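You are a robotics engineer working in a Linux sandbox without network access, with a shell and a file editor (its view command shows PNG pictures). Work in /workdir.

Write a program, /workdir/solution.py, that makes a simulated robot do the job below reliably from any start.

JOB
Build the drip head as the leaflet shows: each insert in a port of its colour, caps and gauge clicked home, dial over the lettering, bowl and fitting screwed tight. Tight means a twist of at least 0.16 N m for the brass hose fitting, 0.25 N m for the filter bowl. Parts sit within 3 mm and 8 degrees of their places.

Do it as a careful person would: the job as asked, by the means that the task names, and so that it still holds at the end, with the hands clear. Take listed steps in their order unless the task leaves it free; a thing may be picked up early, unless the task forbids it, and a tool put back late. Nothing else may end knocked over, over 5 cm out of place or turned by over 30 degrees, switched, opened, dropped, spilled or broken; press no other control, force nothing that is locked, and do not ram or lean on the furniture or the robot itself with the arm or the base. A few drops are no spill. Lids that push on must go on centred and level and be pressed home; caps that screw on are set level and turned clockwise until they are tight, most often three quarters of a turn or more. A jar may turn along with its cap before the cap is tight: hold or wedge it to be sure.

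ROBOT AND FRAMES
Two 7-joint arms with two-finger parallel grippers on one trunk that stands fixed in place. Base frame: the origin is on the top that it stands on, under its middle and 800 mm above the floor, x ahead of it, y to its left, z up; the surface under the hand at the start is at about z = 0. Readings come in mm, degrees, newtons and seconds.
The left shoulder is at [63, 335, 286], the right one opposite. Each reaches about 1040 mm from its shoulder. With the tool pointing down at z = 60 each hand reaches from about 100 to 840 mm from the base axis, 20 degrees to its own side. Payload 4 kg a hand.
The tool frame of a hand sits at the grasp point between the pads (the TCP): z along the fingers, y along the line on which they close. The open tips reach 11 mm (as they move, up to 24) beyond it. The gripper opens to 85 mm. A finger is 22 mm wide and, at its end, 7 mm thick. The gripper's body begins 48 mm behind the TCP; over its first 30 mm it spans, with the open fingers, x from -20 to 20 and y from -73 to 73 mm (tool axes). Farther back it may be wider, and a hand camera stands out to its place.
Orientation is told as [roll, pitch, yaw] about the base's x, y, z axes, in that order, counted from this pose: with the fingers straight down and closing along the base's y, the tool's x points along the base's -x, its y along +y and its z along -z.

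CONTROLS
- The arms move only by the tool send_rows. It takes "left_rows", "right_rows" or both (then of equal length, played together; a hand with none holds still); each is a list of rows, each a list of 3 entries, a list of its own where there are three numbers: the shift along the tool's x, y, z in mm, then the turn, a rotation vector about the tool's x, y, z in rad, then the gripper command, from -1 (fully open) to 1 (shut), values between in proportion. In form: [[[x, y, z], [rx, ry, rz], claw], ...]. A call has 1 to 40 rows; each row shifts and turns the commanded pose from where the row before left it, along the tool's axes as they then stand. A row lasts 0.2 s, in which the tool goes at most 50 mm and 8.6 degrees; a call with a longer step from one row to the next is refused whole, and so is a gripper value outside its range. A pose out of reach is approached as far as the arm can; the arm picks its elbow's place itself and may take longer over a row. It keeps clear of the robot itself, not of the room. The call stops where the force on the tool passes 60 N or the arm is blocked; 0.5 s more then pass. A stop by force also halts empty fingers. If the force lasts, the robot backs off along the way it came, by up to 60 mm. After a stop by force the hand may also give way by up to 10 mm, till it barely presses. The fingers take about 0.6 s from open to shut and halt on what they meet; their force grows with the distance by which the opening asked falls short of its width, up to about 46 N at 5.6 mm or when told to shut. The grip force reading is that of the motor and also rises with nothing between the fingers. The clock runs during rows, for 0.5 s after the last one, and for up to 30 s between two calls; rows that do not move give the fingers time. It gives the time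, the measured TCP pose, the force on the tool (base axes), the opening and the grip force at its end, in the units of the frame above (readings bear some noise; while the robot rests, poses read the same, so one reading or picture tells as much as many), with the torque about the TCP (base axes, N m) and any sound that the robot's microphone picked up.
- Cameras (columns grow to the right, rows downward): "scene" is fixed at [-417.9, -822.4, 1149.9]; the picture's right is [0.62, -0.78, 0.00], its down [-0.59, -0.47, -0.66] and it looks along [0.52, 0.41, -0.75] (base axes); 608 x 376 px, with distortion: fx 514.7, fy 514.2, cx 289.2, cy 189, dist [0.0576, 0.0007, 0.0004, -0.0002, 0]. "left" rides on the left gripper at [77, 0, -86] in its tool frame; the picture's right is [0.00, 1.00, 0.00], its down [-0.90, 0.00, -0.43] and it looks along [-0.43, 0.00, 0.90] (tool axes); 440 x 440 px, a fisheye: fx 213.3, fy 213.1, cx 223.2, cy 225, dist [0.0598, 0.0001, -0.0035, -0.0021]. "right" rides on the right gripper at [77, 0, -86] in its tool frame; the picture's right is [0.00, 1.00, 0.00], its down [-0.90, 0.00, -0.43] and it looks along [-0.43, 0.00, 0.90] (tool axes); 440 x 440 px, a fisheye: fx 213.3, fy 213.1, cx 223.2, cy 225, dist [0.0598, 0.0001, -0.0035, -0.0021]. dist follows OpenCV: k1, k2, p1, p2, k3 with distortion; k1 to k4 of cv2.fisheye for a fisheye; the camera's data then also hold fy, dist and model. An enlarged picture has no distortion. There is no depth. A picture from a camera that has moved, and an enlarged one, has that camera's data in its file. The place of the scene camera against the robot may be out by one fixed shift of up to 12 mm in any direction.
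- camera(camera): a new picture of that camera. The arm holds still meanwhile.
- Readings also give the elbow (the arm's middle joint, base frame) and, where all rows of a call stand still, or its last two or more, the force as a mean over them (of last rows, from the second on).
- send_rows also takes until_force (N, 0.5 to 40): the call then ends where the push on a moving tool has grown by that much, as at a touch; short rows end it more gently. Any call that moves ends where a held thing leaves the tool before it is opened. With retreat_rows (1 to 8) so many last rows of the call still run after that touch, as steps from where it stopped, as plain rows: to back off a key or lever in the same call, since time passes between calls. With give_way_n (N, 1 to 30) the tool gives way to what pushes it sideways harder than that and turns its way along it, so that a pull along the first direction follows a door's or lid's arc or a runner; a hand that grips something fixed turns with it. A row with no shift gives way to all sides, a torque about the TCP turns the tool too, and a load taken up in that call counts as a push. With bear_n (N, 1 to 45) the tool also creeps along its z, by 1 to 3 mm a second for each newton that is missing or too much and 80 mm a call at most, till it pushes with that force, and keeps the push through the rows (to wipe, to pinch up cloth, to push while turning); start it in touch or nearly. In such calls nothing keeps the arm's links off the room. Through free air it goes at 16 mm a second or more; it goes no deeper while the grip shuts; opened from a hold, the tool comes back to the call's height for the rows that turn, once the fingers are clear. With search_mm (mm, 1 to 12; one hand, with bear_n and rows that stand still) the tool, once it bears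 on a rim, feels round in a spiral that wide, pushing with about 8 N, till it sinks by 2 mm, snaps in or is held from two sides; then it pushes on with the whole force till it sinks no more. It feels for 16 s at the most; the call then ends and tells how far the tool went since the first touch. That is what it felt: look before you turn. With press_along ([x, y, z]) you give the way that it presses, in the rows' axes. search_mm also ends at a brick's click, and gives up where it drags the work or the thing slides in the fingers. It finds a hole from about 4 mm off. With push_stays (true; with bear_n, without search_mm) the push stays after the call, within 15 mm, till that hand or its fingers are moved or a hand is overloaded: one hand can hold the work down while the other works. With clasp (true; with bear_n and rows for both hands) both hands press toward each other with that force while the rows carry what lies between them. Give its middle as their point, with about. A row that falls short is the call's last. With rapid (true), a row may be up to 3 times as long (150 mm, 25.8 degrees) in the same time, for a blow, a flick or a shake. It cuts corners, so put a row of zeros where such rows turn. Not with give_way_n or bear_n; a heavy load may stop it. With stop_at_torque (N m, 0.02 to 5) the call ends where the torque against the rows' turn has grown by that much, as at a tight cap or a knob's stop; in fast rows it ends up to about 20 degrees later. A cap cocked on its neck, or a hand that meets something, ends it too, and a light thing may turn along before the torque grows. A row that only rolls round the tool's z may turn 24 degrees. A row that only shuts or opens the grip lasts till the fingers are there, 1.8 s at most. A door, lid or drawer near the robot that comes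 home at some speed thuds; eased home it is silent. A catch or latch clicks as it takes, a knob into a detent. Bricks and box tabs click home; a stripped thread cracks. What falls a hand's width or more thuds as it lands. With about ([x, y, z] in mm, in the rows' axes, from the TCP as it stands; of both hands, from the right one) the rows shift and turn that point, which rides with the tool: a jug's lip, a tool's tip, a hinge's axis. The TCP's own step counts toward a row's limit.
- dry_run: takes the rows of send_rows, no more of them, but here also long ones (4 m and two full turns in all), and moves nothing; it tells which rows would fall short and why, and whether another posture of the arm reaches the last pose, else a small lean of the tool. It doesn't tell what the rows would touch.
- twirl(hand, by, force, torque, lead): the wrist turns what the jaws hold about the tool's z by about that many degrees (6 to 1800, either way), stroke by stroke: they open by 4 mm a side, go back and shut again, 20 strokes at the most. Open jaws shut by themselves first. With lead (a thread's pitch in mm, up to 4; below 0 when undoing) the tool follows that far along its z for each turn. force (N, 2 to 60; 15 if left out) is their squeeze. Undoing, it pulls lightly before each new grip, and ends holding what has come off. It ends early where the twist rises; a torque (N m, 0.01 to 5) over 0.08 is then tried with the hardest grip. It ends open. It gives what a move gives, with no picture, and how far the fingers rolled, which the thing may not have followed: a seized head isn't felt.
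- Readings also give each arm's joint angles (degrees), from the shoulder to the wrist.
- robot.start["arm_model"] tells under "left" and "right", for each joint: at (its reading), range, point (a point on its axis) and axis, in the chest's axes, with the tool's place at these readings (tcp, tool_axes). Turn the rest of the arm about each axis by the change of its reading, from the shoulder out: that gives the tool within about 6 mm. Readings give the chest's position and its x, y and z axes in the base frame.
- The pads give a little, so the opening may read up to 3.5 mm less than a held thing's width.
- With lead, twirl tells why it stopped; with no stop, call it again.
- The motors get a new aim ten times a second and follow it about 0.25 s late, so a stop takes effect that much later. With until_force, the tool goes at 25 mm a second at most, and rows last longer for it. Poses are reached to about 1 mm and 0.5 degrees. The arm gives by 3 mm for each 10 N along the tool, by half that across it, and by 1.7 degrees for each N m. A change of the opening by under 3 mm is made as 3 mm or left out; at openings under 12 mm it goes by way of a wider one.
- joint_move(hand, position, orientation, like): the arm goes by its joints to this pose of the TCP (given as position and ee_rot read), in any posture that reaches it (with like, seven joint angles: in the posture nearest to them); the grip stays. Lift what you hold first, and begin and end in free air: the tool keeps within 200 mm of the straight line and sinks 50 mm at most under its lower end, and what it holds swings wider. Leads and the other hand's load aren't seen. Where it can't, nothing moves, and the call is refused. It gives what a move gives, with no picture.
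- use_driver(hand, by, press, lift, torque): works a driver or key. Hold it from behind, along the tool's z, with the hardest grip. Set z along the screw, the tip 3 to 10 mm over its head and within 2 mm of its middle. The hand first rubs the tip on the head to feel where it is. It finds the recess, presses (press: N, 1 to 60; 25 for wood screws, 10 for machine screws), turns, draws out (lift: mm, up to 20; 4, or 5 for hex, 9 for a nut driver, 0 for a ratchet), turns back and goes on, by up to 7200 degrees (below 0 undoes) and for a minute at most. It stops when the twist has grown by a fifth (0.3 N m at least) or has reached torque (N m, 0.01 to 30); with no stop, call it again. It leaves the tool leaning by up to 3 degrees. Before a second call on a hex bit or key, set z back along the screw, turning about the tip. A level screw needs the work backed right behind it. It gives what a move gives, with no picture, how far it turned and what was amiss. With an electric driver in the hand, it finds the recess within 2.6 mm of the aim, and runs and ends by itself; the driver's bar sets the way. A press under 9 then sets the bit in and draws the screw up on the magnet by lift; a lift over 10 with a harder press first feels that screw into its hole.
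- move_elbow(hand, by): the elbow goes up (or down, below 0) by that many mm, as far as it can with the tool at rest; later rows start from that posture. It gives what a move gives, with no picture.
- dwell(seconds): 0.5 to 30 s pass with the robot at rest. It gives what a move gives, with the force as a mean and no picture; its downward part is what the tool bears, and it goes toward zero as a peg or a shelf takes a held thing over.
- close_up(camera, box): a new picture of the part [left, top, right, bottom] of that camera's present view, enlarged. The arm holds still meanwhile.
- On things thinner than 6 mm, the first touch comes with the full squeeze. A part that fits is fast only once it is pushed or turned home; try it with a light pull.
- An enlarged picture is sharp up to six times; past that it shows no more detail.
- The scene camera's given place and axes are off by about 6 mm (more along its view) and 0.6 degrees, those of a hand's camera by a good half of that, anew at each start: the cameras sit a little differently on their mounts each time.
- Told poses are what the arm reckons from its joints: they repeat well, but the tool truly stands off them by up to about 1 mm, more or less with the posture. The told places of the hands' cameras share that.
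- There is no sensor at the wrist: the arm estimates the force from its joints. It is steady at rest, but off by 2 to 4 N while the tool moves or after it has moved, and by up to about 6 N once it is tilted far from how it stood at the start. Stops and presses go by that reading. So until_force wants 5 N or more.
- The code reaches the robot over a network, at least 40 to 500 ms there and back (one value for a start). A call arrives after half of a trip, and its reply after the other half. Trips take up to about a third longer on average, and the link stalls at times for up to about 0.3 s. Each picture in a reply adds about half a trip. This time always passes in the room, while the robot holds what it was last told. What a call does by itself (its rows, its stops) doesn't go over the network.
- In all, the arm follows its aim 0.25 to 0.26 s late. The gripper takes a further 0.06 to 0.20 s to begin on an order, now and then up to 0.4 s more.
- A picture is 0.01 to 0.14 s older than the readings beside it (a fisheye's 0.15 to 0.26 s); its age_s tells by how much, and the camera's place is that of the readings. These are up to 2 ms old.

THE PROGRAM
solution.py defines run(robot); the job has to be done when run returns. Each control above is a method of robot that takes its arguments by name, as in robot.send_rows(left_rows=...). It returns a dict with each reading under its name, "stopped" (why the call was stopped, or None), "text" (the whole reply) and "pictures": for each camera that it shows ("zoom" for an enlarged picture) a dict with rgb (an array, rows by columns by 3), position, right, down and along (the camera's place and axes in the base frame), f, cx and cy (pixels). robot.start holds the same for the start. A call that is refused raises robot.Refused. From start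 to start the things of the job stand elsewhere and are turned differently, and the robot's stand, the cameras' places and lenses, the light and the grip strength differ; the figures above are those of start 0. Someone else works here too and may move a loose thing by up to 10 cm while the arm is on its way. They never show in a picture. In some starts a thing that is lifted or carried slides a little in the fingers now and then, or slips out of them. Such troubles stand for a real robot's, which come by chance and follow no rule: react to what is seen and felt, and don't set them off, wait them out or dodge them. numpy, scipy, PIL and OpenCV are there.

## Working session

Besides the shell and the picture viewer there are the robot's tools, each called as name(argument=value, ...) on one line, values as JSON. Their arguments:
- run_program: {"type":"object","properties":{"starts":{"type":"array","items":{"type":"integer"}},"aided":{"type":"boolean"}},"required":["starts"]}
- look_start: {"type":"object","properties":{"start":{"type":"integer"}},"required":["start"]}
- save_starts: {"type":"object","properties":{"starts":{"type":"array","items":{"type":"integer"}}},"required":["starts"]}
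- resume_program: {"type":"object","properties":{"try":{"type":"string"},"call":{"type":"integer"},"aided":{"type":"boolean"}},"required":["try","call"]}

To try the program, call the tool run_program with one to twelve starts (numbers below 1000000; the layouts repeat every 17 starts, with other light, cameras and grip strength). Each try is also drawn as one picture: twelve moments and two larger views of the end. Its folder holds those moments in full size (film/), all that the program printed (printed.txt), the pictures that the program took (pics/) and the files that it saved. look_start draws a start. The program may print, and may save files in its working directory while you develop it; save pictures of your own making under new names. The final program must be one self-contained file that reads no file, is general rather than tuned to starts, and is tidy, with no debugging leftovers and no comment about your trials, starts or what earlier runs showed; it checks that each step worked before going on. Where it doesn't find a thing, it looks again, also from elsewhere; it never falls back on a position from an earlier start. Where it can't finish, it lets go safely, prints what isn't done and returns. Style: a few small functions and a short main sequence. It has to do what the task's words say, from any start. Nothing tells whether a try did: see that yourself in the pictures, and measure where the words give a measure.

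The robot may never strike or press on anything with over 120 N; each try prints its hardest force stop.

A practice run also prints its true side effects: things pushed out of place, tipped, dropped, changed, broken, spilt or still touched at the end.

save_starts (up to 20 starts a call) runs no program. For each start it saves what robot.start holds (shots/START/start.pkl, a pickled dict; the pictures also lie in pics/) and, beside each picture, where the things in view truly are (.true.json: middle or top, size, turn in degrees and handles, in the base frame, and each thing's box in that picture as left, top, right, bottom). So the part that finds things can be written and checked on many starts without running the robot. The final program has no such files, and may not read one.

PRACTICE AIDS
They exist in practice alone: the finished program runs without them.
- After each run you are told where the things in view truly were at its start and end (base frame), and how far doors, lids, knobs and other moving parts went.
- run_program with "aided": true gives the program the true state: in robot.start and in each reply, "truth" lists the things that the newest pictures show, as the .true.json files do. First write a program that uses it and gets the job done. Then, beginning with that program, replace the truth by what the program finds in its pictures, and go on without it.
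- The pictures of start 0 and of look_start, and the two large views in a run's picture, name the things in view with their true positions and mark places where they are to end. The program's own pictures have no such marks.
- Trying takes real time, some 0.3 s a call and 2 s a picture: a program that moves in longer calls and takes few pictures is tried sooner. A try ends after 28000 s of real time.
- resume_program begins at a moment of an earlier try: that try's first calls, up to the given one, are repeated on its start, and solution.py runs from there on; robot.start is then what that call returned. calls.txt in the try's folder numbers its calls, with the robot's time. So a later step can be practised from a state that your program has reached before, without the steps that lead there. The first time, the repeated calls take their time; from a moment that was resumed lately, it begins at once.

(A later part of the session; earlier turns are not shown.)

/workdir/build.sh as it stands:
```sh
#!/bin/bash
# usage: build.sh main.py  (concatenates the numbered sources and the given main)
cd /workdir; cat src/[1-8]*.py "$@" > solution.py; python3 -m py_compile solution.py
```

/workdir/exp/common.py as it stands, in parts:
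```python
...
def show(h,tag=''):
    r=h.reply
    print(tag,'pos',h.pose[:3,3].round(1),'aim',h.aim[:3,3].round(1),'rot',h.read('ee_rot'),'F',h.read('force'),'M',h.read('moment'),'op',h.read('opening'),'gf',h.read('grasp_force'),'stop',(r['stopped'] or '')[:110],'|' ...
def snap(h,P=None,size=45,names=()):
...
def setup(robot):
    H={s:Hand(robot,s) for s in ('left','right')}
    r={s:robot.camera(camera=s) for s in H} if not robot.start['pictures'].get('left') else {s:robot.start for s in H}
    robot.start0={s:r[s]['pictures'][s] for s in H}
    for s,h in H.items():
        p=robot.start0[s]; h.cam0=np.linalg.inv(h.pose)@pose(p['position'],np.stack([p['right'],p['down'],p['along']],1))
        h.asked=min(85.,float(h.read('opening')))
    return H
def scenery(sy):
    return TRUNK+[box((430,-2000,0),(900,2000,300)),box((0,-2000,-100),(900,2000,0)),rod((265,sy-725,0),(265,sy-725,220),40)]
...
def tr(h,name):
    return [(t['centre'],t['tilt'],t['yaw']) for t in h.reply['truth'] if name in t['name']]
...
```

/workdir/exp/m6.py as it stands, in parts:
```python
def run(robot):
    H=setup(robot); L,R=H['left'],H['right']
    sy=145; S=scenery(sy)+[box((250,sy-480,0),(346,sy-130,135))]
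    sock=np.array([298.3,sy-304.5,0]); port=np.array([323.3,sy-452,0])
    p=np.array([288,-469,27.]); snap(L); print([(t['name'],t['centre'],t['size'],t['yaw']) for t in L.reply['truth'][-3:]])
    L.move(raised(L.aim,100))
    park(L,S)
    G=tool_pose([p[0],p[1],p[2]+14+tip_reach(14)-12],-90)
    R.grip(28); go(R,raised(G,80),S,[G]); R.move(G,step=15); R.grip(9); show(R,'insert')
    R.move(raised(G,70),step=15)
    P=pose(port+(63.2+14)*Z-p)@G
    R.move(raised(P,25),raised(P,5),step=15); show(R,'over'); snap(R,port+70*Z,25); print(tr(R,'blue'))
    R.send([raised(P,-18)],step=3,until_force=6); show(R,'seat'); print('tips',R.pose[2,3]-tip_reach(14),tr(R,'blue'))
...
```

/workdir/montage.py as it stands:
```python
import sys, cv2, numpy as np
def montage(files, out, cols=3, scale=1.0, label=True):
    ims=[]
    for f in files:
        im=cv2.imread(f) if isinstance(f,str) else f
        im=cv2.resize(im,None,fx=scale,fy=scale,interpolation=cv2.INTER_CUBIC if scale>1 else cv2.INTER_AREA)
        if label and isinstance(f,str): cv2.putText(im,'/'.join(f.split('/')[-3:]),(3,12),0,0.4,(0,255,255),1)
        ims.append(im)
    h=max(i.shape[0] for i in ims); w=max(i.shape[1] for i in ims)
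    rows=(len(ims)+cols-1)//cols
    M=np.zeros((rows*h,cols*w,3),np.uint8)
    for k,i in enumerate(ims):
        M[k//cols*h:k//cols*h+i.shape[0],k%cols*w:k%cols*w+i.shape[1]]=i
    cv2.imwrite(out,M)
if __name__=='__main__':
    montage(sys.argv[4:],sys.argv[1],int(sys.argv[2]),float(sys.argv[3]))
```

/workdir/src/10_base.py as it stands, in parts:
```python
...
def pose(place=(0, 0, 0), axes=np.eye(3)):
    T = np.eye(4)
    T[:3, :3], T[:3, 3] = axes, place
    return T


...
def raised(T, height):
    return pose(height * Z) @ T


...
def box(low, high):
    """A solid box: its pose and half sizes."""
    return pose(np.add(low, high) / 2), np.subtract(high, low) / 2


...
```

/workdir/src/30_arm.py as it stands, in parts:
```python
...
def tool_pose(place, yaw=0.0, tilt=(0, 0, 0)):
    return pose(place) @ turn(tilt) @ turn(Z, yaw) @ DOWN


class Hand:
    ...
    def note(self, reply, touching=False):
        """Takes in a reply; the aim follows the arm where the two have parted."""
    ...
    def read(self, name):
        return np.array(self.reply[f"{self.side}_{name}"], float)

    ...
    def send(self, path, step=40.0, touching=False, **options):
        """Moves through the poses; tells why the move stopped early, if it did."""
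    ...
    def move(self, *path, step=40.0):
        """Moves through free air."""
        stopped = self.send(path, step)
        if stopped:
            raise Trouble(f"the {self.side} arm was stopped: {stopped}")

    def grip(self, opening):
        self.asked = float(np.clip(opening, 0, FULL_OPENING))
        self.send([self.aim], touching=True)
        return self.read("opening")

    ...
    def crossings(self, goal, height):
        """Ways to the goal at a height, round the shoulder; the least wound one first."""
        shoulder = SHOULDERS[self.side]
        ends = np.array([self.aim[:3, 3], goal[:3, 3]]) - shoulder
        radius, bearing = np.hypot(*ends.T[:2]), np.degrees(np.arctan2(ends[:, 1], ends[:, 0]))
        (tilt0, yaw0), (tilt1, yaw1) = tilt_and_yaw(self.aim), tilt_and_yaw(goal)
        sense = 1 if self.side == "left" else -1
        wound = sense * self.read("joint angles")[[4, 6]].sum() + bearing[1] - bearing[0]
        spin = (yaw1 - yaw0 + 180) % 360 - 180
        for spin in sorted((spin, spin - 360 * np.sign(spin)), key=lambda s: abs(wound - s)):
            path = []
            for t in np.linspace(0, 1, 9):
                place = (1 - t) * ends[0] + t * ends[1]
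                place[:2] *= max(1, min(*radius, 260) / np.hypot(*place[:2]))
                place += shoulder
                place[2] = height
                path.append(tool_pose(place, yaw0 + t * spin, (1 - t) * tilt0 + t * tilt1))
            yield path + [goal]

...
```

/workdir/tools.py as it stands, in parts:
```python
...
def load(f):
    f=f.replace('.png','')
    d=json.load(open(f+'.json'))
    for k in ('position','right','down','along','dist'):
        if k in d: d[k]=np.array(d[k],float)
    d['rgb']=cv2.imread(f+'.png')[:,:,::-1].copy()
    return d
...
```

```bash
cd /workdir && python3 -c "
import pickle,pprint
s=pickle.load(open('shots/0/start.pkl','rb'))
m=s['arm_model']
for side in m:
    print(side); 
    x=m[side]
    for k,v in x.items():
        if isinstance(v,list) and isinstance(v[0],dict):
            for j in v: print('  ',j)
        else: print('  ',k,v)
"; python3 - <<'EOF'
s=open('/workdir/src/30_arm.py').read()
s=s.replace("sorted((spin, spin - 360 * np.sign(spin)), key=lambda s: abs(wound - s)):","sorted((spin, spin - 360, spin + 360), key=lambda s: abs(wound - s))[:2]:")
open('/workdir/src/30_arm.py','w').write(s)
s=open('/workdir/exp/m6.py').read()
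a=s.index("    p=np.array([288,-469,27.])"); b=s.index("    # cap")
open('/workdir/exp/m7.py','w').write(s[:a]+s[b:])
EOF
./build.sh exp/common.py exp/m7.py; tail -9 runs/018_start0/calls.txt
```

```text
left
   at [31.8, 30.88, -16.75, 54.56, 8.56, 95.56, 134.55]
   range [[-175.0, 175.0], [-126.0, 126.0], [-175.0, 175.0], [2.0, 145.0], [-175.0, 175.0], [-117.0, 117.0], [-175.0, 175.0]]
   point [[60.0, 330.0, -128.3], [62.8, 334.6, 0.0], [158.0, 283.1, 180.6], [245.2, 221.8, 362.1], [386.1, 69.6, 383.3], [460.0, -5.6, 393.6], [459.9, -5.7, 226.1]]
   axis [[0.0, 0.0, -1.0], [0.527, 0.8499, 0.0], [0.4362, -0.2705, 0.8583], [0.7148, 0.6835, -0.1479], [0.6982, -0.7092, 0.0972], [0.7126, 0.7016, 0.0002], [0.0003, -0.0001, -1.0]]
   slides [False, False, False, False, False, False, False]
   tcp [460.0, -5.8, 84.1]
   tool_axes [[-1.0, 0.0, -0.0003], [0.0, 1.0, -0.0001], [0.0003, -0.0001, -1.0]]
right
   at [-21.78, 26.46, 25.29, 74.33, -11.1, 81.6, -133.65]
   range [[-175.0, 175.0], [-126.0, 126.0], [-175.0, 175.0], [2.0, 145.0], [-175.0, 175.0], [-117.0, 117.0], [-175.0, 175.0]]
   point [[60.0, -330.0, -128.3], [58.0, -335.0, 0.0], [142.7, -375.7, 188.4], [234.1, -406.0, 375.5], [380.9, -550.8, 343.9], [453.3, -626.5, 328.4], [453.5, -626.3, 161.0]]
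   axis [[0.0, 0.0, 1.0], [0.3711, 0.9286, 0.0], [-0.4137, 0.1653, -0.8953], [0.6906, 0.6977, -0.1903], [-0.6829, 0.7158, 0.146], [0.7235, 0.6903, 0.0001], [-0.0002, 0.0, 1.0]]
   slides [False, False, False, False, False, False, False]
   tcp [453.5, -626.3, 18.9]
   tool_axes [[-1.0, -0.0001, -0.0002], [-0.0001, 1.0, 0.0], [0.0002, 0.0, -1.0]]
81 226.2 s send_rows
82 228.9 s send_rows
83 230.5 s send_rows
84 230.8 s dry_run
85 239.5 s send_rows
86 240.6 s send_rows
87 241.8 s send_rows
88 242.0 s dry_run
89 242.2 s dry_run
```

resume_program(try="018_start0", call=87, aided=true)

```text
start 0: the program ran to its end; ended at 322 s after 50 calls; force stops 0; side effects: none; picture: runs/019_start0/film.png
truly, at the start (base frame, mm): red flow insert middle [249.0, -427.0, 27.0], turned -33.0 degrees; green flow insert middle [190.0, -524.0, 14.0], turned -43.0 degrees; blue flow insert middle [400.0, -368.0, 27.0], turned 155.0 degrees; blue flow insert middle [288.0, -469.0, 27.0], turned -151.0 degrees; red flow insert middle [213.0, -480.0, 27.0], turned 80.0 degrees; green flow insert middle [379.0, -540.0, 7.0], turned -179.0 degrees; inlet strainer middle [244.0, 93.0, 27.0], turned -161.0 degrees; orange seal middle [298.0, 145.0, 24.0], turned -90.0 degrees; filter screen middle [203.0, -18.0, 38.0], turned -13.0 degrees; barbed cap middle [108.0, -423.0, 14.0], turned 23.0 degrees; barbed cap middle [205.0, -243.0, 37.0], turned -90.0 degrees; barbed cap middle [256.0, -386.0, 27.0], turned -13.0 degrees; barbed cap middle [181.0, -563.0, 14.0], turned 58.0 degrees; barbed cap middle [165.0, -466.0, 15.0], turned -102.0 degrees; barbed cap middle [141.0, -515.0, 14.0], turned 8.0 degrees; brass hose fitting middle [167.0, 206.0, 17.0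], turned -72.0 degrees
truly, at the end (base frame, mm): red flow insert middle [249.0, -427.0, 27.0], turned -33.0 degrees; green flow insert middle [190.0, -524.0, 14.0], turned -43.0 degrees; blue flow insert middle [400.0, -368.0, 27.0], turned 155.0 degrees; red flow insert middle [213.0, -480.0, 27.0], turned 80.0 degrees; inlet strainer middle [244.0, 93.0, 27.0], turned -161.0 degrees; orange seal middle [301.0, -82.0, 52.0], turned -90.0 degrees; barbed cap middle [108.0, -423.0, 14.0], turned 23.0 degrees; barbed cap middle [323.0, -307.0, 74.0], turned -90.0 degrees; barbed cap middle [256.0, -386.0, 27.0], turned -13.0 degrees; barbed cap middle [181.0, -563.0, 14.0], turned 58.0 degrees; barbed cap middle [165.0, -468.0, 15.0], turned -99.0 degrees; barbed cap middle [141.0, -515.0, 14.0], turned 8.0 degrees; brass hose fitting middle [167.0, 206.0, 17.0], turned -72.0 degrees; filter bowl middle [300.0, -82.0, 92.0], turned -81.0 degrees; pressure gauge middle [299.0, -158.0, 86.0], turned -90.0 degrees; drip manifold middle [299.0, -159.0, 47.0], turned -90.0 degrees
6.6   84.8] rot [0.1 0.  0.3] F [ 0.5 -0.8  1.6] M [0.24 0.28 0.25] op 28.0 gf 40.1 stop stopped in row 5 (left hand): the force on the tool changed by as much as was asked; the commanded pose now li | 
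foot 49.43564341691573 ([323.0, -307.0, 74.0], 0, -89.0)
cap30 pos [ 323.2 -306.8   84.6] aim [ 323.2 -306.8   84.6] rot [ 0.  -0.1 -0.1] F [-3.   6.5 19.6] M [0.44 0.26 0.21] op 28.0 gf 40.2 stop  | 
foot 49.23564341691573 ([323.0, -307.0, 74.0], 0, -90.0)
   truth {'name': 'pressure gauge', 'centre': [363.0, 67.0, 48.0], 'yaw': -90.0, 'tilt': 0, 'foot_top_z': [13.0, 84.0]}
gauge pos [363.2  67.   74.1] aim [363.   67.   73.6] rot [-0.2 -0.2 -0.2] F [-0.3 -1.6  1.2] M [ 0.29 -0.03  0.23] op 43.6 gf 44.3 stop  | 
lifted pos [362.9  67.  104.1] aim [363.   67.  103.6] rot [-0.2 -0.2 -0.2] F [ 1.5 -2.2 -1.5] M [0.3  0.21 0.  ] op 43.6 gf 45.2 stop  | 
   truth {'name': 'pressure gauge', 'centre': [363.0, 67.0, 78.0], 'yaw': -90.0, 'tilt': 0, 'foot_top_z': [43.0, 113.0]}
held [303.         -83.         203.56629099] [  0.           0.         -11.56629099]
[ 303.         -216.38881067  265.38626939] [ 2.11797479e-16  9.53851046e-01 -3.00280171e-01]
   truth {'name': 'pressure gauge', 'centre': [303.0, -83.0, 178.0], 'yaw': -90.0, 'tilt': 0, 'foot_top_z': [143.0, 214.0]}
[ 236.30559467 -198.51809862  265.38626939] [ 0.47692552  0.82605924 -0.30028017]
park True
gauge6 pos [ 299.  -158.3  111.5] aim [ 299.  -158.3  111.5] rot [ 0.  -0.3 -0.2] F [2.7 0.  2.3] M [0.47 0.04 0.27] op 43.6 gf 44.4 stop stopped in row 12 (left hand): the force on the tool changed by as much as was asked; the commanded pose now l | 
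centre 99.9337090072801
gauge12 pos [ 298.9 -158.1  111.6] aim [ 298.9 -158.1  111.6] rot [ 0.  -0.2  0. ] F [2.3 0.7 1.7] M [0.43 0.01 0.23] op 43.6 gf 44.5 stop stopped in row 4 (left hand): the force on the tool changed by as much as was asked; the commanded pose now li | 
centre 100.0337090072801
gauge20 pos [ 299.  -158.3  111.5] aim [ 299.  -158.3  111.5] rot [0.2 0.  0.1] F [3.2 1.9 2.4] M [0.32 0.19 0.22] op 43.6 gf 44.4 stop stopped in row 5 (left hand): the force on the tool changed by as much as was asked; the commanded pose now li | 
centre 99.9337090072801
gauge30 pos [ 298.8 -158.7  110.7] aim [ 298.8 -158.7  110.7] rot [-0.2 -0.3  0.2] F [ 1.1  8.7 24. ] M [0.62 0.15 0.2 ] op 43.6 gf 45.1 stop  | 
centre 99.1337090072801
   truth {'name': 'pressure gauge', 'centre': [299.0, -158.0, 86.0], 'yaw': -90.0, 'tilt': 0, 'foot_top_z': [50.0, 121.0]}
```

```bash
cd /workdir && d=$(ls -d runs/* | tail -1); echo $d; cut -c1-290 $d/printed.txt | head -14; python3 montage.py v/a.png 5 0.62 $(ls $d/pics/*_zoom.png | tail -15) && echo ok
```

```text
runs/019_start0
cap pos [ 205.1 -242.1   47.3] aim [ 205.  -243.    48.4] rot [ 0.1  0.  -0.2] F [ 0.9 -1.2  1.5] M [0.21 0.18 0.13] op 28.0 gf 40.3 stop  | 
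cap6 pos [ 323.  -306.5   84.8] aim [ 323.  -306.5   84.8] rot [ 0.1  0.  -0.2] F [ 0.6 -0.4  1.1] M [0.04 0.26 0.26] op 28.0 gf 40.0 stop stopped in row 9 (left hand): the force on the tool changed by as much as was asked; the commanded pose now li | 
foot 49.43564341691573 ([323.0, -307.0, 74.0], 0, -90.0)
cap12 pos [ 322.9 -306.6   84.8] aim [ 322.9 -306.6   84.8] rot [ 0.1  0.  -0.2] F [ 0.7 -0.3  0.9] M [0.08 0.3  0.26] op 28.0 gf 39.9 stop stopped in row 5 (left hand): the force on the tool changed by as much as was asked; the commanded pose now li | 
foot 49.43564341691573 ([323.0, -307.0, 74.0], 0, -90.0)
cap20 pos [ 323.1 -306.6   84.8] aim [ 323.1 -306.6   84.8] rot [0.1 0.  0.3] F [ 0.5 -0.8  1.6] M [0.24 0.28 0.25] op 28.0 gf 40.1 stop stopped in row 5 (left hand): the force on the tool changed by as much as was asked; the commanded pose now li | 
foot 49.43564341691573 ([323.0, -307.0, 74.0], 0, -89.0)
cap30 pos [ 323.2 -306.8   84.6] aim [ 323.2 -306.8   84.6] rot [ 0.  -0.1 -0.1] F [-3.   6.5 19.6] M [0.44 0.26 0.21] op 28.0 gf 40.2 stop  | 
foot 49.23564341691573 ([323.0, -307.0, 74.0], 0, -90.0)
   truth {'name': 'pressure gauge', 'centre': [363.0, 67.0, 48.0], 'yaw': -90.0, 'tilt': 0, 'foot_top_z': [13.0, 84.0]}
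gauge pos [363.2  67.   74.1] aim [363.   67.   73.6] rot [-0.2 -0.2 -0.2] F [-0.3 -1.6  1.2] M [ 0.29 -0.03  0.23] op 43.6 gf 44.3 stop  | 
lifted pos [362.9  67.  104.1] aim [363.   67.  103.6] rot [-0.2 -0.2 -0.2] F [ 1.5 -2.2 -1.5] M [0.3  0.21 0.  ] op 43.6 gf 45.2 stop  | 
   truth {'name': 'pressure gauge', 'centre': [363.0, 67.0, 78.0], 'yaw': -90.0, 'tilt': 0, 'foot_top_z': [43.0, 113.0]}
held [303.         -83.         203.56629099] [  0.           0.         -11.56629099]
ok
```

View /workdir/v/a.png

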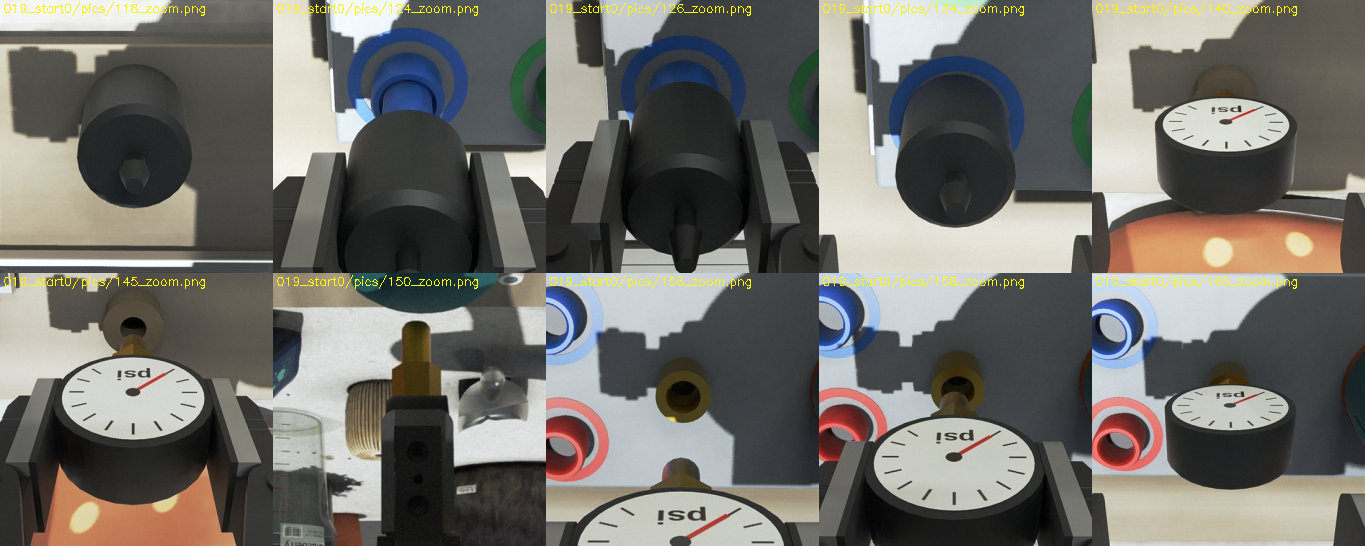

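```bash
cd /workdir && grep -n -i "click\|sound" runs/019_start0/printed.txt | cut -c1-400; grep -n "^cap6\|^gauge6" runs/019_start0/printed.txt; tail -26 runs/019_start0/calls.txt; grep -n "" runs/019_start0/calls.txt | sed -n 98,108p
```

```text
2:cap6 pos [ 323.  -306.5   84.8] aim [ 323.  -306.5   84.8] rot [ 0.1  0.  -0.2] F [ 0.6 -0.4  1.1] M [0.04 0.26 0.26] op 28.0 gf 40.0 stop stopped in row 9 (left hand): the force on the tool changed by as much as was asked; the commanded pose now li | 
19:gauge6 pos [ 299.  -158.3  111.5] aim [ 299.  -158.3  111.5] rot [ 0.  -0.3 -0.2] F [2.7 0.  2.3] M [0.47 0.04 0.27] op 43.6 gf 44.4 stop stopped in row 12 (left hand): the force on the tool changed by as much as was asked; the commanded pose now l | 
112 283.7 s send_rows
113 284.7 s send_rows
114 284.9 s close_up
115 287.6 s send_rows
116 289.4 s send_rows
117 291.4 s send_rows
118 291.6 s close_up
119 293.7 s send_rows
120 295.4 s send_rows
121 295.6 s dry_run
122 300.0 s send_rows
123 300.2 s close_up
124 302.5 s send_rows
125 302.7 s dry_run
126 306.9 s send_rows
127 308.4 s send_rows
128 308.6 s close_up
129 310.7 s send_rows
130 310.9 s close_up
131 313.9 s send_rows
132 315.5 s send_rows
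133 317.3 s send_rows
134 319.0 s send_rows
135 321.1 s send_rows
136 322.2 s send_rows
137 322.3 s close_up
98:98 263.5 s send_rows
99:99 263.6 s close_up
100:100 265.6 s send_rows
101:101 265.7 s close_up
102:102 268.4 s send_rows
103:103 270.0 s send_rows
104:104 272.0 s send_rows
105:105 273.7 s send_rows
106:106 275.2 s send_rows
107:107 276.4 s send_rows
108:108 276.5 s close_up
```

```bash
cd /workdir && cat > exp/m8.py <<'EOF'
def extra(h):
    r=h.reply
    print('    ',{k:v for k,v in r.items() if not k.startswith(('left_','right_','chest','clock','left j','right j','text','pictures','truth','stopped'))})
def run(robot):
    H=setup(robot); L,R=H['left'],H['right']
    sy=145; S=scenery(sy)+[box((250,sy-480,0),(346,sy-130,135))]; L.asked=37
    snap(L,L.pose[:3,3]-30*Z); snap(L,L.pose[:3,3]-30*Z)
    base=tool_pose([299,-158.2,112])
    L.move(base)
    for d in (4,7,10,12,14,16):
        L.send([raised(base,-d)],step=2,touching=True); show(L,'g%d'%d); extra(L); print(tr(L,'gauge'))
        if L.reply['stopped']: break
    L.send([base],step=5,touching=True); show(L,'back')
    L.send([raised(base,3)],step=1,touching=True); show(L,'pull'); print(tr(L,'gauge'))
    L.send([base],step=5,touching=True)
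    L.grip(56); L.move(raised(base,70))
    port=np.array([323.1,-306.8,0]); base=tool_pose(port+(83+24)*Z)
    L.grip(10); L.move(raised(base,70),raised(base,3),step=15); snap(L,port+80*Z,30)
    for d in (0,4,7,10,12,14,16):
        L.send([raised(base,-d)],step=2,touching=True); show(L,'c%d'%d); extra(L); print([t for t in tr(L,'cap') if t[0][2]>60])
        if L.reply['stopped']: break
    L.move(raised(base,70))
EOF
./build.sh exp/common.py exp/m8.py
```

```text
(no output)
```

resume_program(try="019_start0", call=133, aided=true)

```text
start 0: the program ran to its end; ended at 347 s after 27 calls; force stops 0; side effects: none; picture: runs/020_start0/film.png
truly, at the start (base frame, mm): red flow insert middle [249.0, -427.0, 27.0], turned -33.0 degrees; green flow insert middle [190.0, -524.0, 14.0], turned -43.0 degrees; blue flow insert middle [400.0, -368.0, 27.0], turned 155.0 degrees; blue flow insert middle [288.0, -469.0, 27.0], turned -151.0 degrees; red flow insert middle [213.0, -480.0, 27.0], turned 80.0 degrees; green flow insert middle [379.0, -540.0, 7.0], turned -179.0 degrees; inlet strainer middle [244.0, 93.0, 27.0], turned -161.0 degrees; orange seal middle [298.0, 145.0, 24.0], turned -90.0 degrees; filter screen middle [203.0, -18.0, 38.0], turned -13.0 degrees; barbed cap middle [108.0, -423.0, 14.0], turned 23.0 degrees; barbed cap middle [205.0, -243.0, 37.0], turned -90.0 degrees; barbed cap middle [256.0, -386.0, 27.0], turned -13.0 degrees; barbed cap middle [181.0, -563.0, 14.0], turned 58.0 degrees; barbed cap middle [165.0, -466.0, 15.0], turned -102.0 degrees; barbed cap middle [141.0, -515.0, 14.0], turned 8.0 degrees; brass hose fitting middle [167.0, 206.0, 17.0], turned -72.0 degrees
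truly, at the end (base frame, mm): red flow insert middle [249.0, -427.0, 27.0], turned -33.0 degrees; green flow insert middle [190.0, -524.0, 14.0], turned -43.0 degrees; blue flow insert middle [400.0, -368.0, 27.0], turned 155.0 degrees; red flow insert middle [213.0, -480.0, 27.0], turned 80.0 degrees; green flow insert middle [379.0, -540.0, 7.0], turned -179.0 degrees; inlet strainer middle [244.0, 93.0, 27.0], turned -161.0 degrees; orange seal middle [300.0, -82.0, 52.0], turned -90.0 degrees; barbed cap middle [108.0, -423.0, 14.0], turned 23.0 degrees; barbed cap middle [323.0, -306.0, 74.0], turned -91.0 degrees; barbed cap middle [256.0, -386.0, 27.0], turned -13.0 degrees; barbed cap middle [181.0, -563.0, 14.0], turned 58.0 degrees; barbed cap middle [165.0, -468.0, 15.0], turned -99.0 degrees; barbed cap middle [141.0, -515.0, 14.0], turned 8.0 degrees; brass hose fitting middle [167.0, 205.0, 17.0], turned -72.0 degrees; filter bowl middle [300.0, -82.0, 92.0], turned -81.0 degrees; pressure gauge middle [299.0, -158.0, 84.0], turned -90.0 degrees
m [ 299.  -158.2  108. ] rot [-0.3 -0.2  0.1] F [2.7 3.2 6.3] M [0.42 0.21 0.24] op 43.6 gf 45.1 stop  | 
     {}
[]
g7 pos [ 299.  -158.3  111.4] aim [ 299.  -158.2  105. ] rot [-0.3 -0.2  0.1] F [ 2.2  4.7 11.5] M [0.46 0.22 0.23] op 43.6 gf 44.9 stop  | 
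     {}
[]
g10 pos [ 299.  -158.3  111.3] aim [ 299.  -158.2  102. ] rot [-0.2 -0.2  0.1] F [ 1.7  6.6 16.8] M [0.54 0.27 0.24] op 43.6 gf 44.7 stop  | 
     {}
[]
g12 pos [ 299.  -158.4  111.3] aim [ 299.  -158.2  100. ] rot [-0.2 -0.2  0.1] F [ 1.4  7.8 20.3] M [0.58 0.3  0.24] op 43.6 gf 44.9 stop  | 
     {}
[]
g14 pos [ 299.  -158.6  111.1] aim [ 299.  -158.2   98. ] rot [-0.3 -0.3  0.1] F [ 1.   8.6 23.5] M [0.59 0.3  0.23] op 43.6 gf 44.4 stop  | 
     {}
[]
g16 pos [ 298.8 -158.9  109.8] aim [ 299.  -158.2   96. ] rot [-0.4 -0.3  0.1] F [ 0.3  9.2 25.2] M [0.54 0.24 0.26] op 43.6 gf 45.0 stop  | heard: snap
     {'heard': 'snap'}
[]
back pos [ 299.1 -157.9  109.6] aim [ 299.  -158.2  112. ] rot [-1.  -0.1  0.1] F [ 2.1  2.  -2.3] M [-0.22  0.03  0.18] op 43.6 gf 44.3 stop  | 
pull pos [ 299.1 -158.   109.6] aim [ 299.  -158.2  115. ] rot [-0.8 -0.1  0.1] F [ 3.9 -1.4 -8.1] M [-0.07  0.05  0.25] op 43.6 gf 44.7 stop  | 
[]
c0 pos [ 322.3 -307.7  107.6] aim [ 323.1 -306.8  107. ] rot [-0.5  0.2  0.1] F [ 0.5 -0.2  2.4] M [-0.1   0.24  0.14] op 10.0 gf 0.0 stop  | 
     {}
[([323.0, -306.0, 74.0], 0, -91.0)]
c4 pos [ 322.5 -308.   107.5] aim [ 323.1 -306.8  103. ] rot [-0.5  0.2  0.1] F [-0.2  1.4  7.1] M [-0.02  0.23  0.15] op 10.0 gf 1.0 stop  | 
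     {}
[([323.0, -307.0, 74.0], 0, -91.0)]
c7 pos [ 322.6 -307.9  107.4] aim [ 323.1 -306.8  100. ] rot [-0.6  0.1  0.2] F [-0.2  1.6 11.1] M [0.03 0.2  0.15] op 10.0 gf 1.1 stop  | 
     {}
[([323.0, -307.0, 74.0], 0, -91.0)]
c10 pos [ 322.6 -308.   107.3] aim [ 323.1 -306.8   97. ] rot [-0.6  0.1  0.2] F [-1.1  3.1 14.8] M [0.07 0.15 0.16] op 10.4 gf 1.3 stop  | 
     {}
[([323.0, -307.0, 74.0], 0, -91.0)]
c12 pos [ 322.7 -308.1  107.3] aim [ 323.1 -306.8   95. ] rot [-0.7  0.   0.2] F [-1.3  3.6 17.5] M [0.15 0.18 0.17] op 10.4 gf 1.6 stop  | 
     {}
[([323.0, -307.0, 74.0], 0, -91.0)]
c14 pos [ 322.7 -308.2  107.2] aim [ 323.1 -306.8   93. ] rot [-0.7  0.   0.2] F [-1.7  4.4 19.9] M [0.19 0.18 0.17] op 10.4 gf 2.4 stop  | 
     {}
[([323.0, -307.0, 74.0], 0, -91.0)]
c16 pos [ 322.9 -308.3  107.1] aim [ 323.1 -306.8   91. ] rot [-0.7  0.   0.2] F [-2.   5.5 22.4] M [0.24 0.24 0.16] op 10.4 gf 3.0 stop  | 
     {}
[([323.0, -307.0, 74.0], 0, -91.0)]
```

```bash
cd /workdir && d=$(ls -d runs/* | tail -1); echo $d; cut -c1-250 $d/printed.txt | head -26
```

```text
runs/020_start0
g4 pos [ 298.9 -158.1  111.5] aim [ 299.  -158.2  108. ] rot [-0.3 -0.2  0.1] F [2.7 3.2 6.3] M [0.42 0.21 0.24] op 43.6 gf 45.1 stop  | 
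     {}
[]
g7 pos [ 299.  -158.3  111.4] aim [ 299.  -158.2  105. ] rot [-0.3 -0.2  0.1] F [ 2.2  4.7 11.5] M [0.46 0.22 0.23] op 43.6 gf 44.9 stop  | 
     {}
[]
g10 pos [ 299.  -158.3  111.3] aim [ 299.  -158.2  102. ] rot [-0.2 -0.2  0.1] F [ 1.7  6.6 16.8] M [0.54 0.27 0.24] op 43.6 gf 44.7 stop  | 
     {}
[]
g12 pos [ 299.  -158.4  111.3] aim [ 299.  -158.2  100. ] rot [-0.2 -0.2  0.1] F [ 1.4  7.8 20.3] M [0.58 0.3  0.24] op 43.6 gf 44.9 stop  | 
     {}
[]
g14 pos [ 299.  -158.6  111.1] aim [ 299.  -158.2   98. ] rot [-0.3 -0.3  0.1] F [ 1.   8.6 23.5] M [0.59 0.3  0.23] op 43.6 gf 44.4 stop  | 
     {}
[]
g16 pos [ 298.8 -158.9  109.8] aim [ 299.  -158.2   96. ] rot [-0.4 -0.3  0.1] F [ 0.3  9.2 25.2] M [0.54 0.24 0.26] op 43.6 gf 45.0 stop  | heard: snap
     {'heard': 'snap'}
[]
back pos [ 299.1 -157.9  109.6] aim [ 299.  -158.2  112. ] rot [-1.  -0.1  0.1] F [ 2.1  2.  -2.3] M [-0.22  0.03  0.18] op 43.6 gf 44.3 stop  | 
pull pos [ 299.1 -158.   109.6] aim [ 299.  -158.2  115. ] rot [-0.8 -0.1  0.1] F [ 3.9 -1.4 -8.1] M [-0.07  0.05  0.25] op 43.6 gf 44.7 stop  | 
[]
c0 pos [ 322.3 -307.7  107.6] aim [ 323.1 -306.8  107. ] rot [-0.5  0.2  0.1] F [ 0.5 -0.2  2.4] M [-0.1   0.24  0.14] op 10.0 gf 0.0 stop  | 
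     {}
[([323.0, -306.0, 74.0], 0, -91.0)]
c4 pos [ 322.5 -308.   107.5] aim [ 323.1 -306.8  103. ] rot [-0.5  0.2  0.1] F [-0.2  1.4  7.1] M [-0.02  0.23  0.15] op 10.0 gf 1.0 stop  | 
     {}
```

```bash
cd /workdir
cat > exp/m8.py <<'EOF'
def extra(h):
    r=h.reply
    print('    ',r['clock'],{k:v for k,v in r.items() if not k.startswith(('left_','right_','chest','clock','left j','right j','text','pictures','truth','stopped'))})
def run(robot):
    H=setup(robot); L,R=H['left'],H['right']
    L.asked=22
    snap(L,L.pose[:3,3]-30*Z); show(L,'begin'); extra(L)
    for f in (15,25,32,38,45,45):
        L.note(robot.send_rows(left_rows=[[[0,0,0],[0,0,0],1-2*22/85]]*5,bear_n=f)); show(L,'bear%d'%f); extra(L); print([t for t in tr(L,'cap') if t[0][2]>60])
    L.send([L.aim],touching=True); show(L,'still')
    L.send([raised(L.aim,5)],step=1,touching=True); show(L,'pull')
    L.grip(42); show(L,'open'); L.move(raised(L.aim,50)); print([t for t in tr(L,'cap') if t[0][2]>60])
EOF
./build.sh exp/common.py exp/m8.py
```

```text
(no output)
```

resume_program(try="019_start0", call=102, aided=true)

```text
start 0: the program ran to its end; ended at 285 s after 13 calls; force stops 0; side effects: none; picture: runs/021_start0/film.png
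truly, at the start (base frame, mm): red flow insert middle [249.0, -427.0, 27.0], turned -33.0 degrees; green flow insert middle [190.0, -524.0, 14.0], turned -43.0 degrees; blue flow insert middle [400.0, -368.0, 27.0], turned 155.0 degrees; blue flow insert middle [288.0, -469.0, 27.0], turned -151.0 degrees; red flow insert middle [213.0, -480.0, 27.0], turned 80.0 degrees; green flow insert middle [379.0, -540.0, 7.0], turned -179.0 degrees; inlet strainer middle [244.0, 93.0, 27.0], turned -161.0 degrees; orange seal middle [298.0, 145.0, 24.0], turned -90.0 degrees; filter screen middle [203.0, -18.0, 38.0], turned -13.0 degrees; barbed cap middle [108.0, -423.0, 14.0], turned 23.0 degrees; barbed cap middle [205.0, -243.0, 37.0], turned -90.0 degrees; barbed cap middle [256.0, -386.0, 27.0], turned -13.0 degrees; barbed cap middle [181.0, -563.0, 14.0], turned 58.0 degrees; barbed cap middle [165.0, -466.0, 15.0], turned -102.0 degrees; barbed cap middle [141.0, -515.0, 14.0], turned 8.0 degrees; brass hose fitting middle [167.0, 206.0, 17.0], turned -72.0 degrees
truly, at the end (base frame, mm): red flow insert middle [249.0, -427.0, 27.0], turned -33.0 degrees; green flow insert middle [190.0, -524.0, 14.0], turned -43.0 degrees; blue flow insert middle [400.0, -368.0, 27.0], turned 155.0 degrees; red flow insert middle [213.0, -480.0, 27.0], turned 80.0 degrees; green flow insert middle [379.0, -540.0, 7.0], turned -179.0 degrees; inlet strainer middle [244.0, 93.0, 27.0], turned -161.0 degrees; orange seal middle [301.0, -84.0, 52.0], turned -90.0 degrees; barbed cap middle [108.0, -423.0, 14.0], turned 23.0 degrees; barbed cap middle [323.0, -308.0, 73.0], turned -90.0 degrees; barbed cap middle [256.0, -386.0, 27.0], turned -13.0 degrees; barbed cap middle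 [181.0, -563.0, 14.0], turned 58.0 degrees; barbed cap middle [165.0, -468.0, 15.0], turned -99.0 degrees; barbed cap middle [141.0, -515.0, 14.0], turned 8.0 degrees; brass hose fitting middle [167.0, 205.0, 17.0], turned -72.0 degrees; filter bowl middle [300.0, -84.0, 92.0], turned -81.0 degrees; pressure gauge middle [363.0, 67.0, 48.0], turned -90.0 degrees
cp': [460.0, -5.8, 84.1], 'tool_axes': [[-1.0, 0.0, -0.0003], [0.0, 1.0, -0.0001], [0.0003, -0.0001, -1.0]]}, 'right': {'at': [-21.78, 26.46, 25.29, 74.33, -11.1, 81.6, -133.65], 'range': [[-175.0, 175.0], [-126.0, 126.0], [-175.0, 175.0], [2.0, 145.0], [-175.0, 175.0], [-117.0, 117.0], [-175.0, 175.0]], 'point': [[60.0, -330.0, -128.3], [58.0, -335.0, 0.0], [142.7, -375.7, 188.4], [234.1, -406.0, 375.5], [380.9, -550.8, 343.9], [453.3, -626.5, 328.4], [453.5, -626.3, 161.0]], 'axis': [[0.0, 0.0, 1.0], [0.3711, 0.9286, 0.0], [-0.4137, 0.1653, -0.8953], [0.6906, 0.6977, -0.1903], [-0.6829, 0.7158, 0.146], [0.7235, 0.6903, 0.0001], [-0.0002, 0.0, 1.0]], 'slides': [False, False, False, False, False, False, False], 'tcp': [453.5, -626.3, 18.9], 'tool_axes': [[-1.0, -0.0001, -0.0002], [-0.0001, 1.0, 0.0], [0.0002, 0.0, -1.0]]}}}
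bear15 pos [ 323.  -306.8   84.5] aim [ 322.9 -306.5   84.7] rot [ 0.   0.  -0.1] F [-1.6  5.1 15.2] M [0.24 0.31 0.26] op 28.0 gf 40.5 stop  | 
     270.8 {}
[([323.0, -307.0, 74.0], 0, -90.0)]
bear25 pos [ 322.9 -306.8   84.1] aim [ 322.9 -306.5   84.7] rot [-0.2 -0.2 -0.1] F [-2.7  8.2 25. ] M [0.34 0.32 0.25] op 28.0 gf 40.2 stop  | 
     272.4 {}
[([323.0, -307.0, 74.0], 0, -90.0)]
bear32 pos [ 323.6 -306.2   76.1] aim [ 323.6 -306.2   76.1] rot [-0.2 -0.2 -0.1] F [-3.2  8.4 27.6] M [0.38 0.19 0.29] op 28.0 gf 40.1 stop  | heard: snap
     274.1 {'heard': 'snap'}
[([323.0, -306.0, 73.0], 0, -90.0)]
bear38 pos [ 324.4 -307.6   72.6] aim [ 324.4 -307.6   72.6] rot [ 0.   0.  -0.1] F [-4.8 12.8 37.5] M [-0.08  0.12  0.31] op 28.0 gf 40.3 stop  | 
     275.7 {}
[([323.0, -308.0, 73.0], 0, -90.0)]
bear45 pos [ 324.5 -308.1   72.7] aim [ 324.4 -307.6   72.6] rot [ 0.  -0.1 -0.1] F [-3.8 11.8 44.9] M [1.03 0.4  0.28] op 28.0 gf 40.4 stop  | 
     277.4 {}
[([323.0, -308.0, 73.0], 0, -90.0)]
bear45 pos [ 324.7 -308.3   72.7] aim [ 324.4 -307.6   72.6] rot [ 0.  -0.1 -0.1] F [-4.7 12.5 47.1] M [0.88 0.39 0.18] op 28.0 gf 40.3 stop  | 
     279.0 {}
[([323.0, -308.0, 73.0], 0, -90.0)]
still pos [ 324.7 -308.3   72.7] aim [ 324.4 -307.6   72.6] rot [ 0.  -0.1 -0.1] F [-4.5 12.  46.2] M [1.06 0.37 0.19] op 28.0 gf 39.7 stop  | 
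pull pos [ 324.8 -308.6   72.8] aim [ 324.4 -307.6   77.6] rot [ 0.  -0.1 -0.1] F [-2.6  7.8 39.4] M [1.31 0.35 0.31] op 28.0 gf 39.7 stop  | 
open pos [ 324.7 -308.6   72.5] aim [ 324.4 -307.6   77.6] rot [ 0.   0.  -0.1] F [-0.3 -3.3  0.8] M [0.48 0.03 0.26] op 41.6 gf 0.1 stop  | 
[([323.0, -308.0, 73.0], 0, -90.0)]
```

```bash
cd /workdir && d=$(ls -d runs/* | tail -1); echo $d; cut -c1-350 $d/printed.txt | head -12
```

```text
runs/021_start0
begin pos [ 322.9 -306.5   84.7] aim [ 322.9 -306.5   84.7] rot [ 0.1  0.  -0.2] F [ 0.6 -0.4  1.1] M [0.04 0.26 0.26] op 28.0 gf 40.0 stop stopped in row 9 (left hand): the force on the tool changed by as much as was asked; the commanded pose now li | 
     268.4 {'arm_model': {'left': {'at': [31.8, 30.88, -16.75, 54.56, 8.56, 95.56, 134.55], 'range': [[-175.0, 175.0], [-126.0, 126.0], [-175.0, 175.0], [2.0, 145.0], [-175.0, 175.0], [-117.0, 117.0], [-175.0, 175.0]], 'point': [[60.0, 330.0, -128.3], [62.8, 334.6, 0.0], [158.0, 283.1, 180.6], [245.2, 221.8, 362.1], [386.1, 69.6, 383.3], [460.0, -5
bear15 pos [ 323.  -306.8   84.5] aim [ 322.9 -306.5   84.7] rot [ 0.   0.  -0.1] F [-1.6  5.1 15.2] M [0.24 0.31 0.26] op 28.0 gf 40.5 stop  | 
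     270.8 {}
[([323.0, -307.0, 74.0], 0, -90.0)]
bear25 pos [ 322.9 -306.8   84.1] aim [ 322.9 -306.5   84.7] rot [-0.2 -0.2 -0.1] F [-2.7  8.2 25. ] M [0.34 0.32 0.25] op 28.0 gf 40.2 stop  | 
     272.4 {}
[([323.0, -307.0, 74.0], 0, -90.0)]
bear32 pos [ 323.6 -306.2   76.1] aim [ 323.6 -306.2   76.1] rot [-0.2 -0.2 -0.1] F [-3.2  8.4 27.6] M [0.38 0.19 0.29] op 28.0 gf 40.1 stop  | heard: snap
     274.1 {'heard': 'snap'}
[([323.0, -306.0, 73.0], 0, -90.0)]
bear38 pos [ 324.4 -307.6   72.6] aim [ 324.4 -307.6   72.6] rot [ 0.   0.  -0.1] F [-4.8 12.8 37.5] M [-0.08  0.12  0.31] op 28.0 gf 40.3 stop  | 
```

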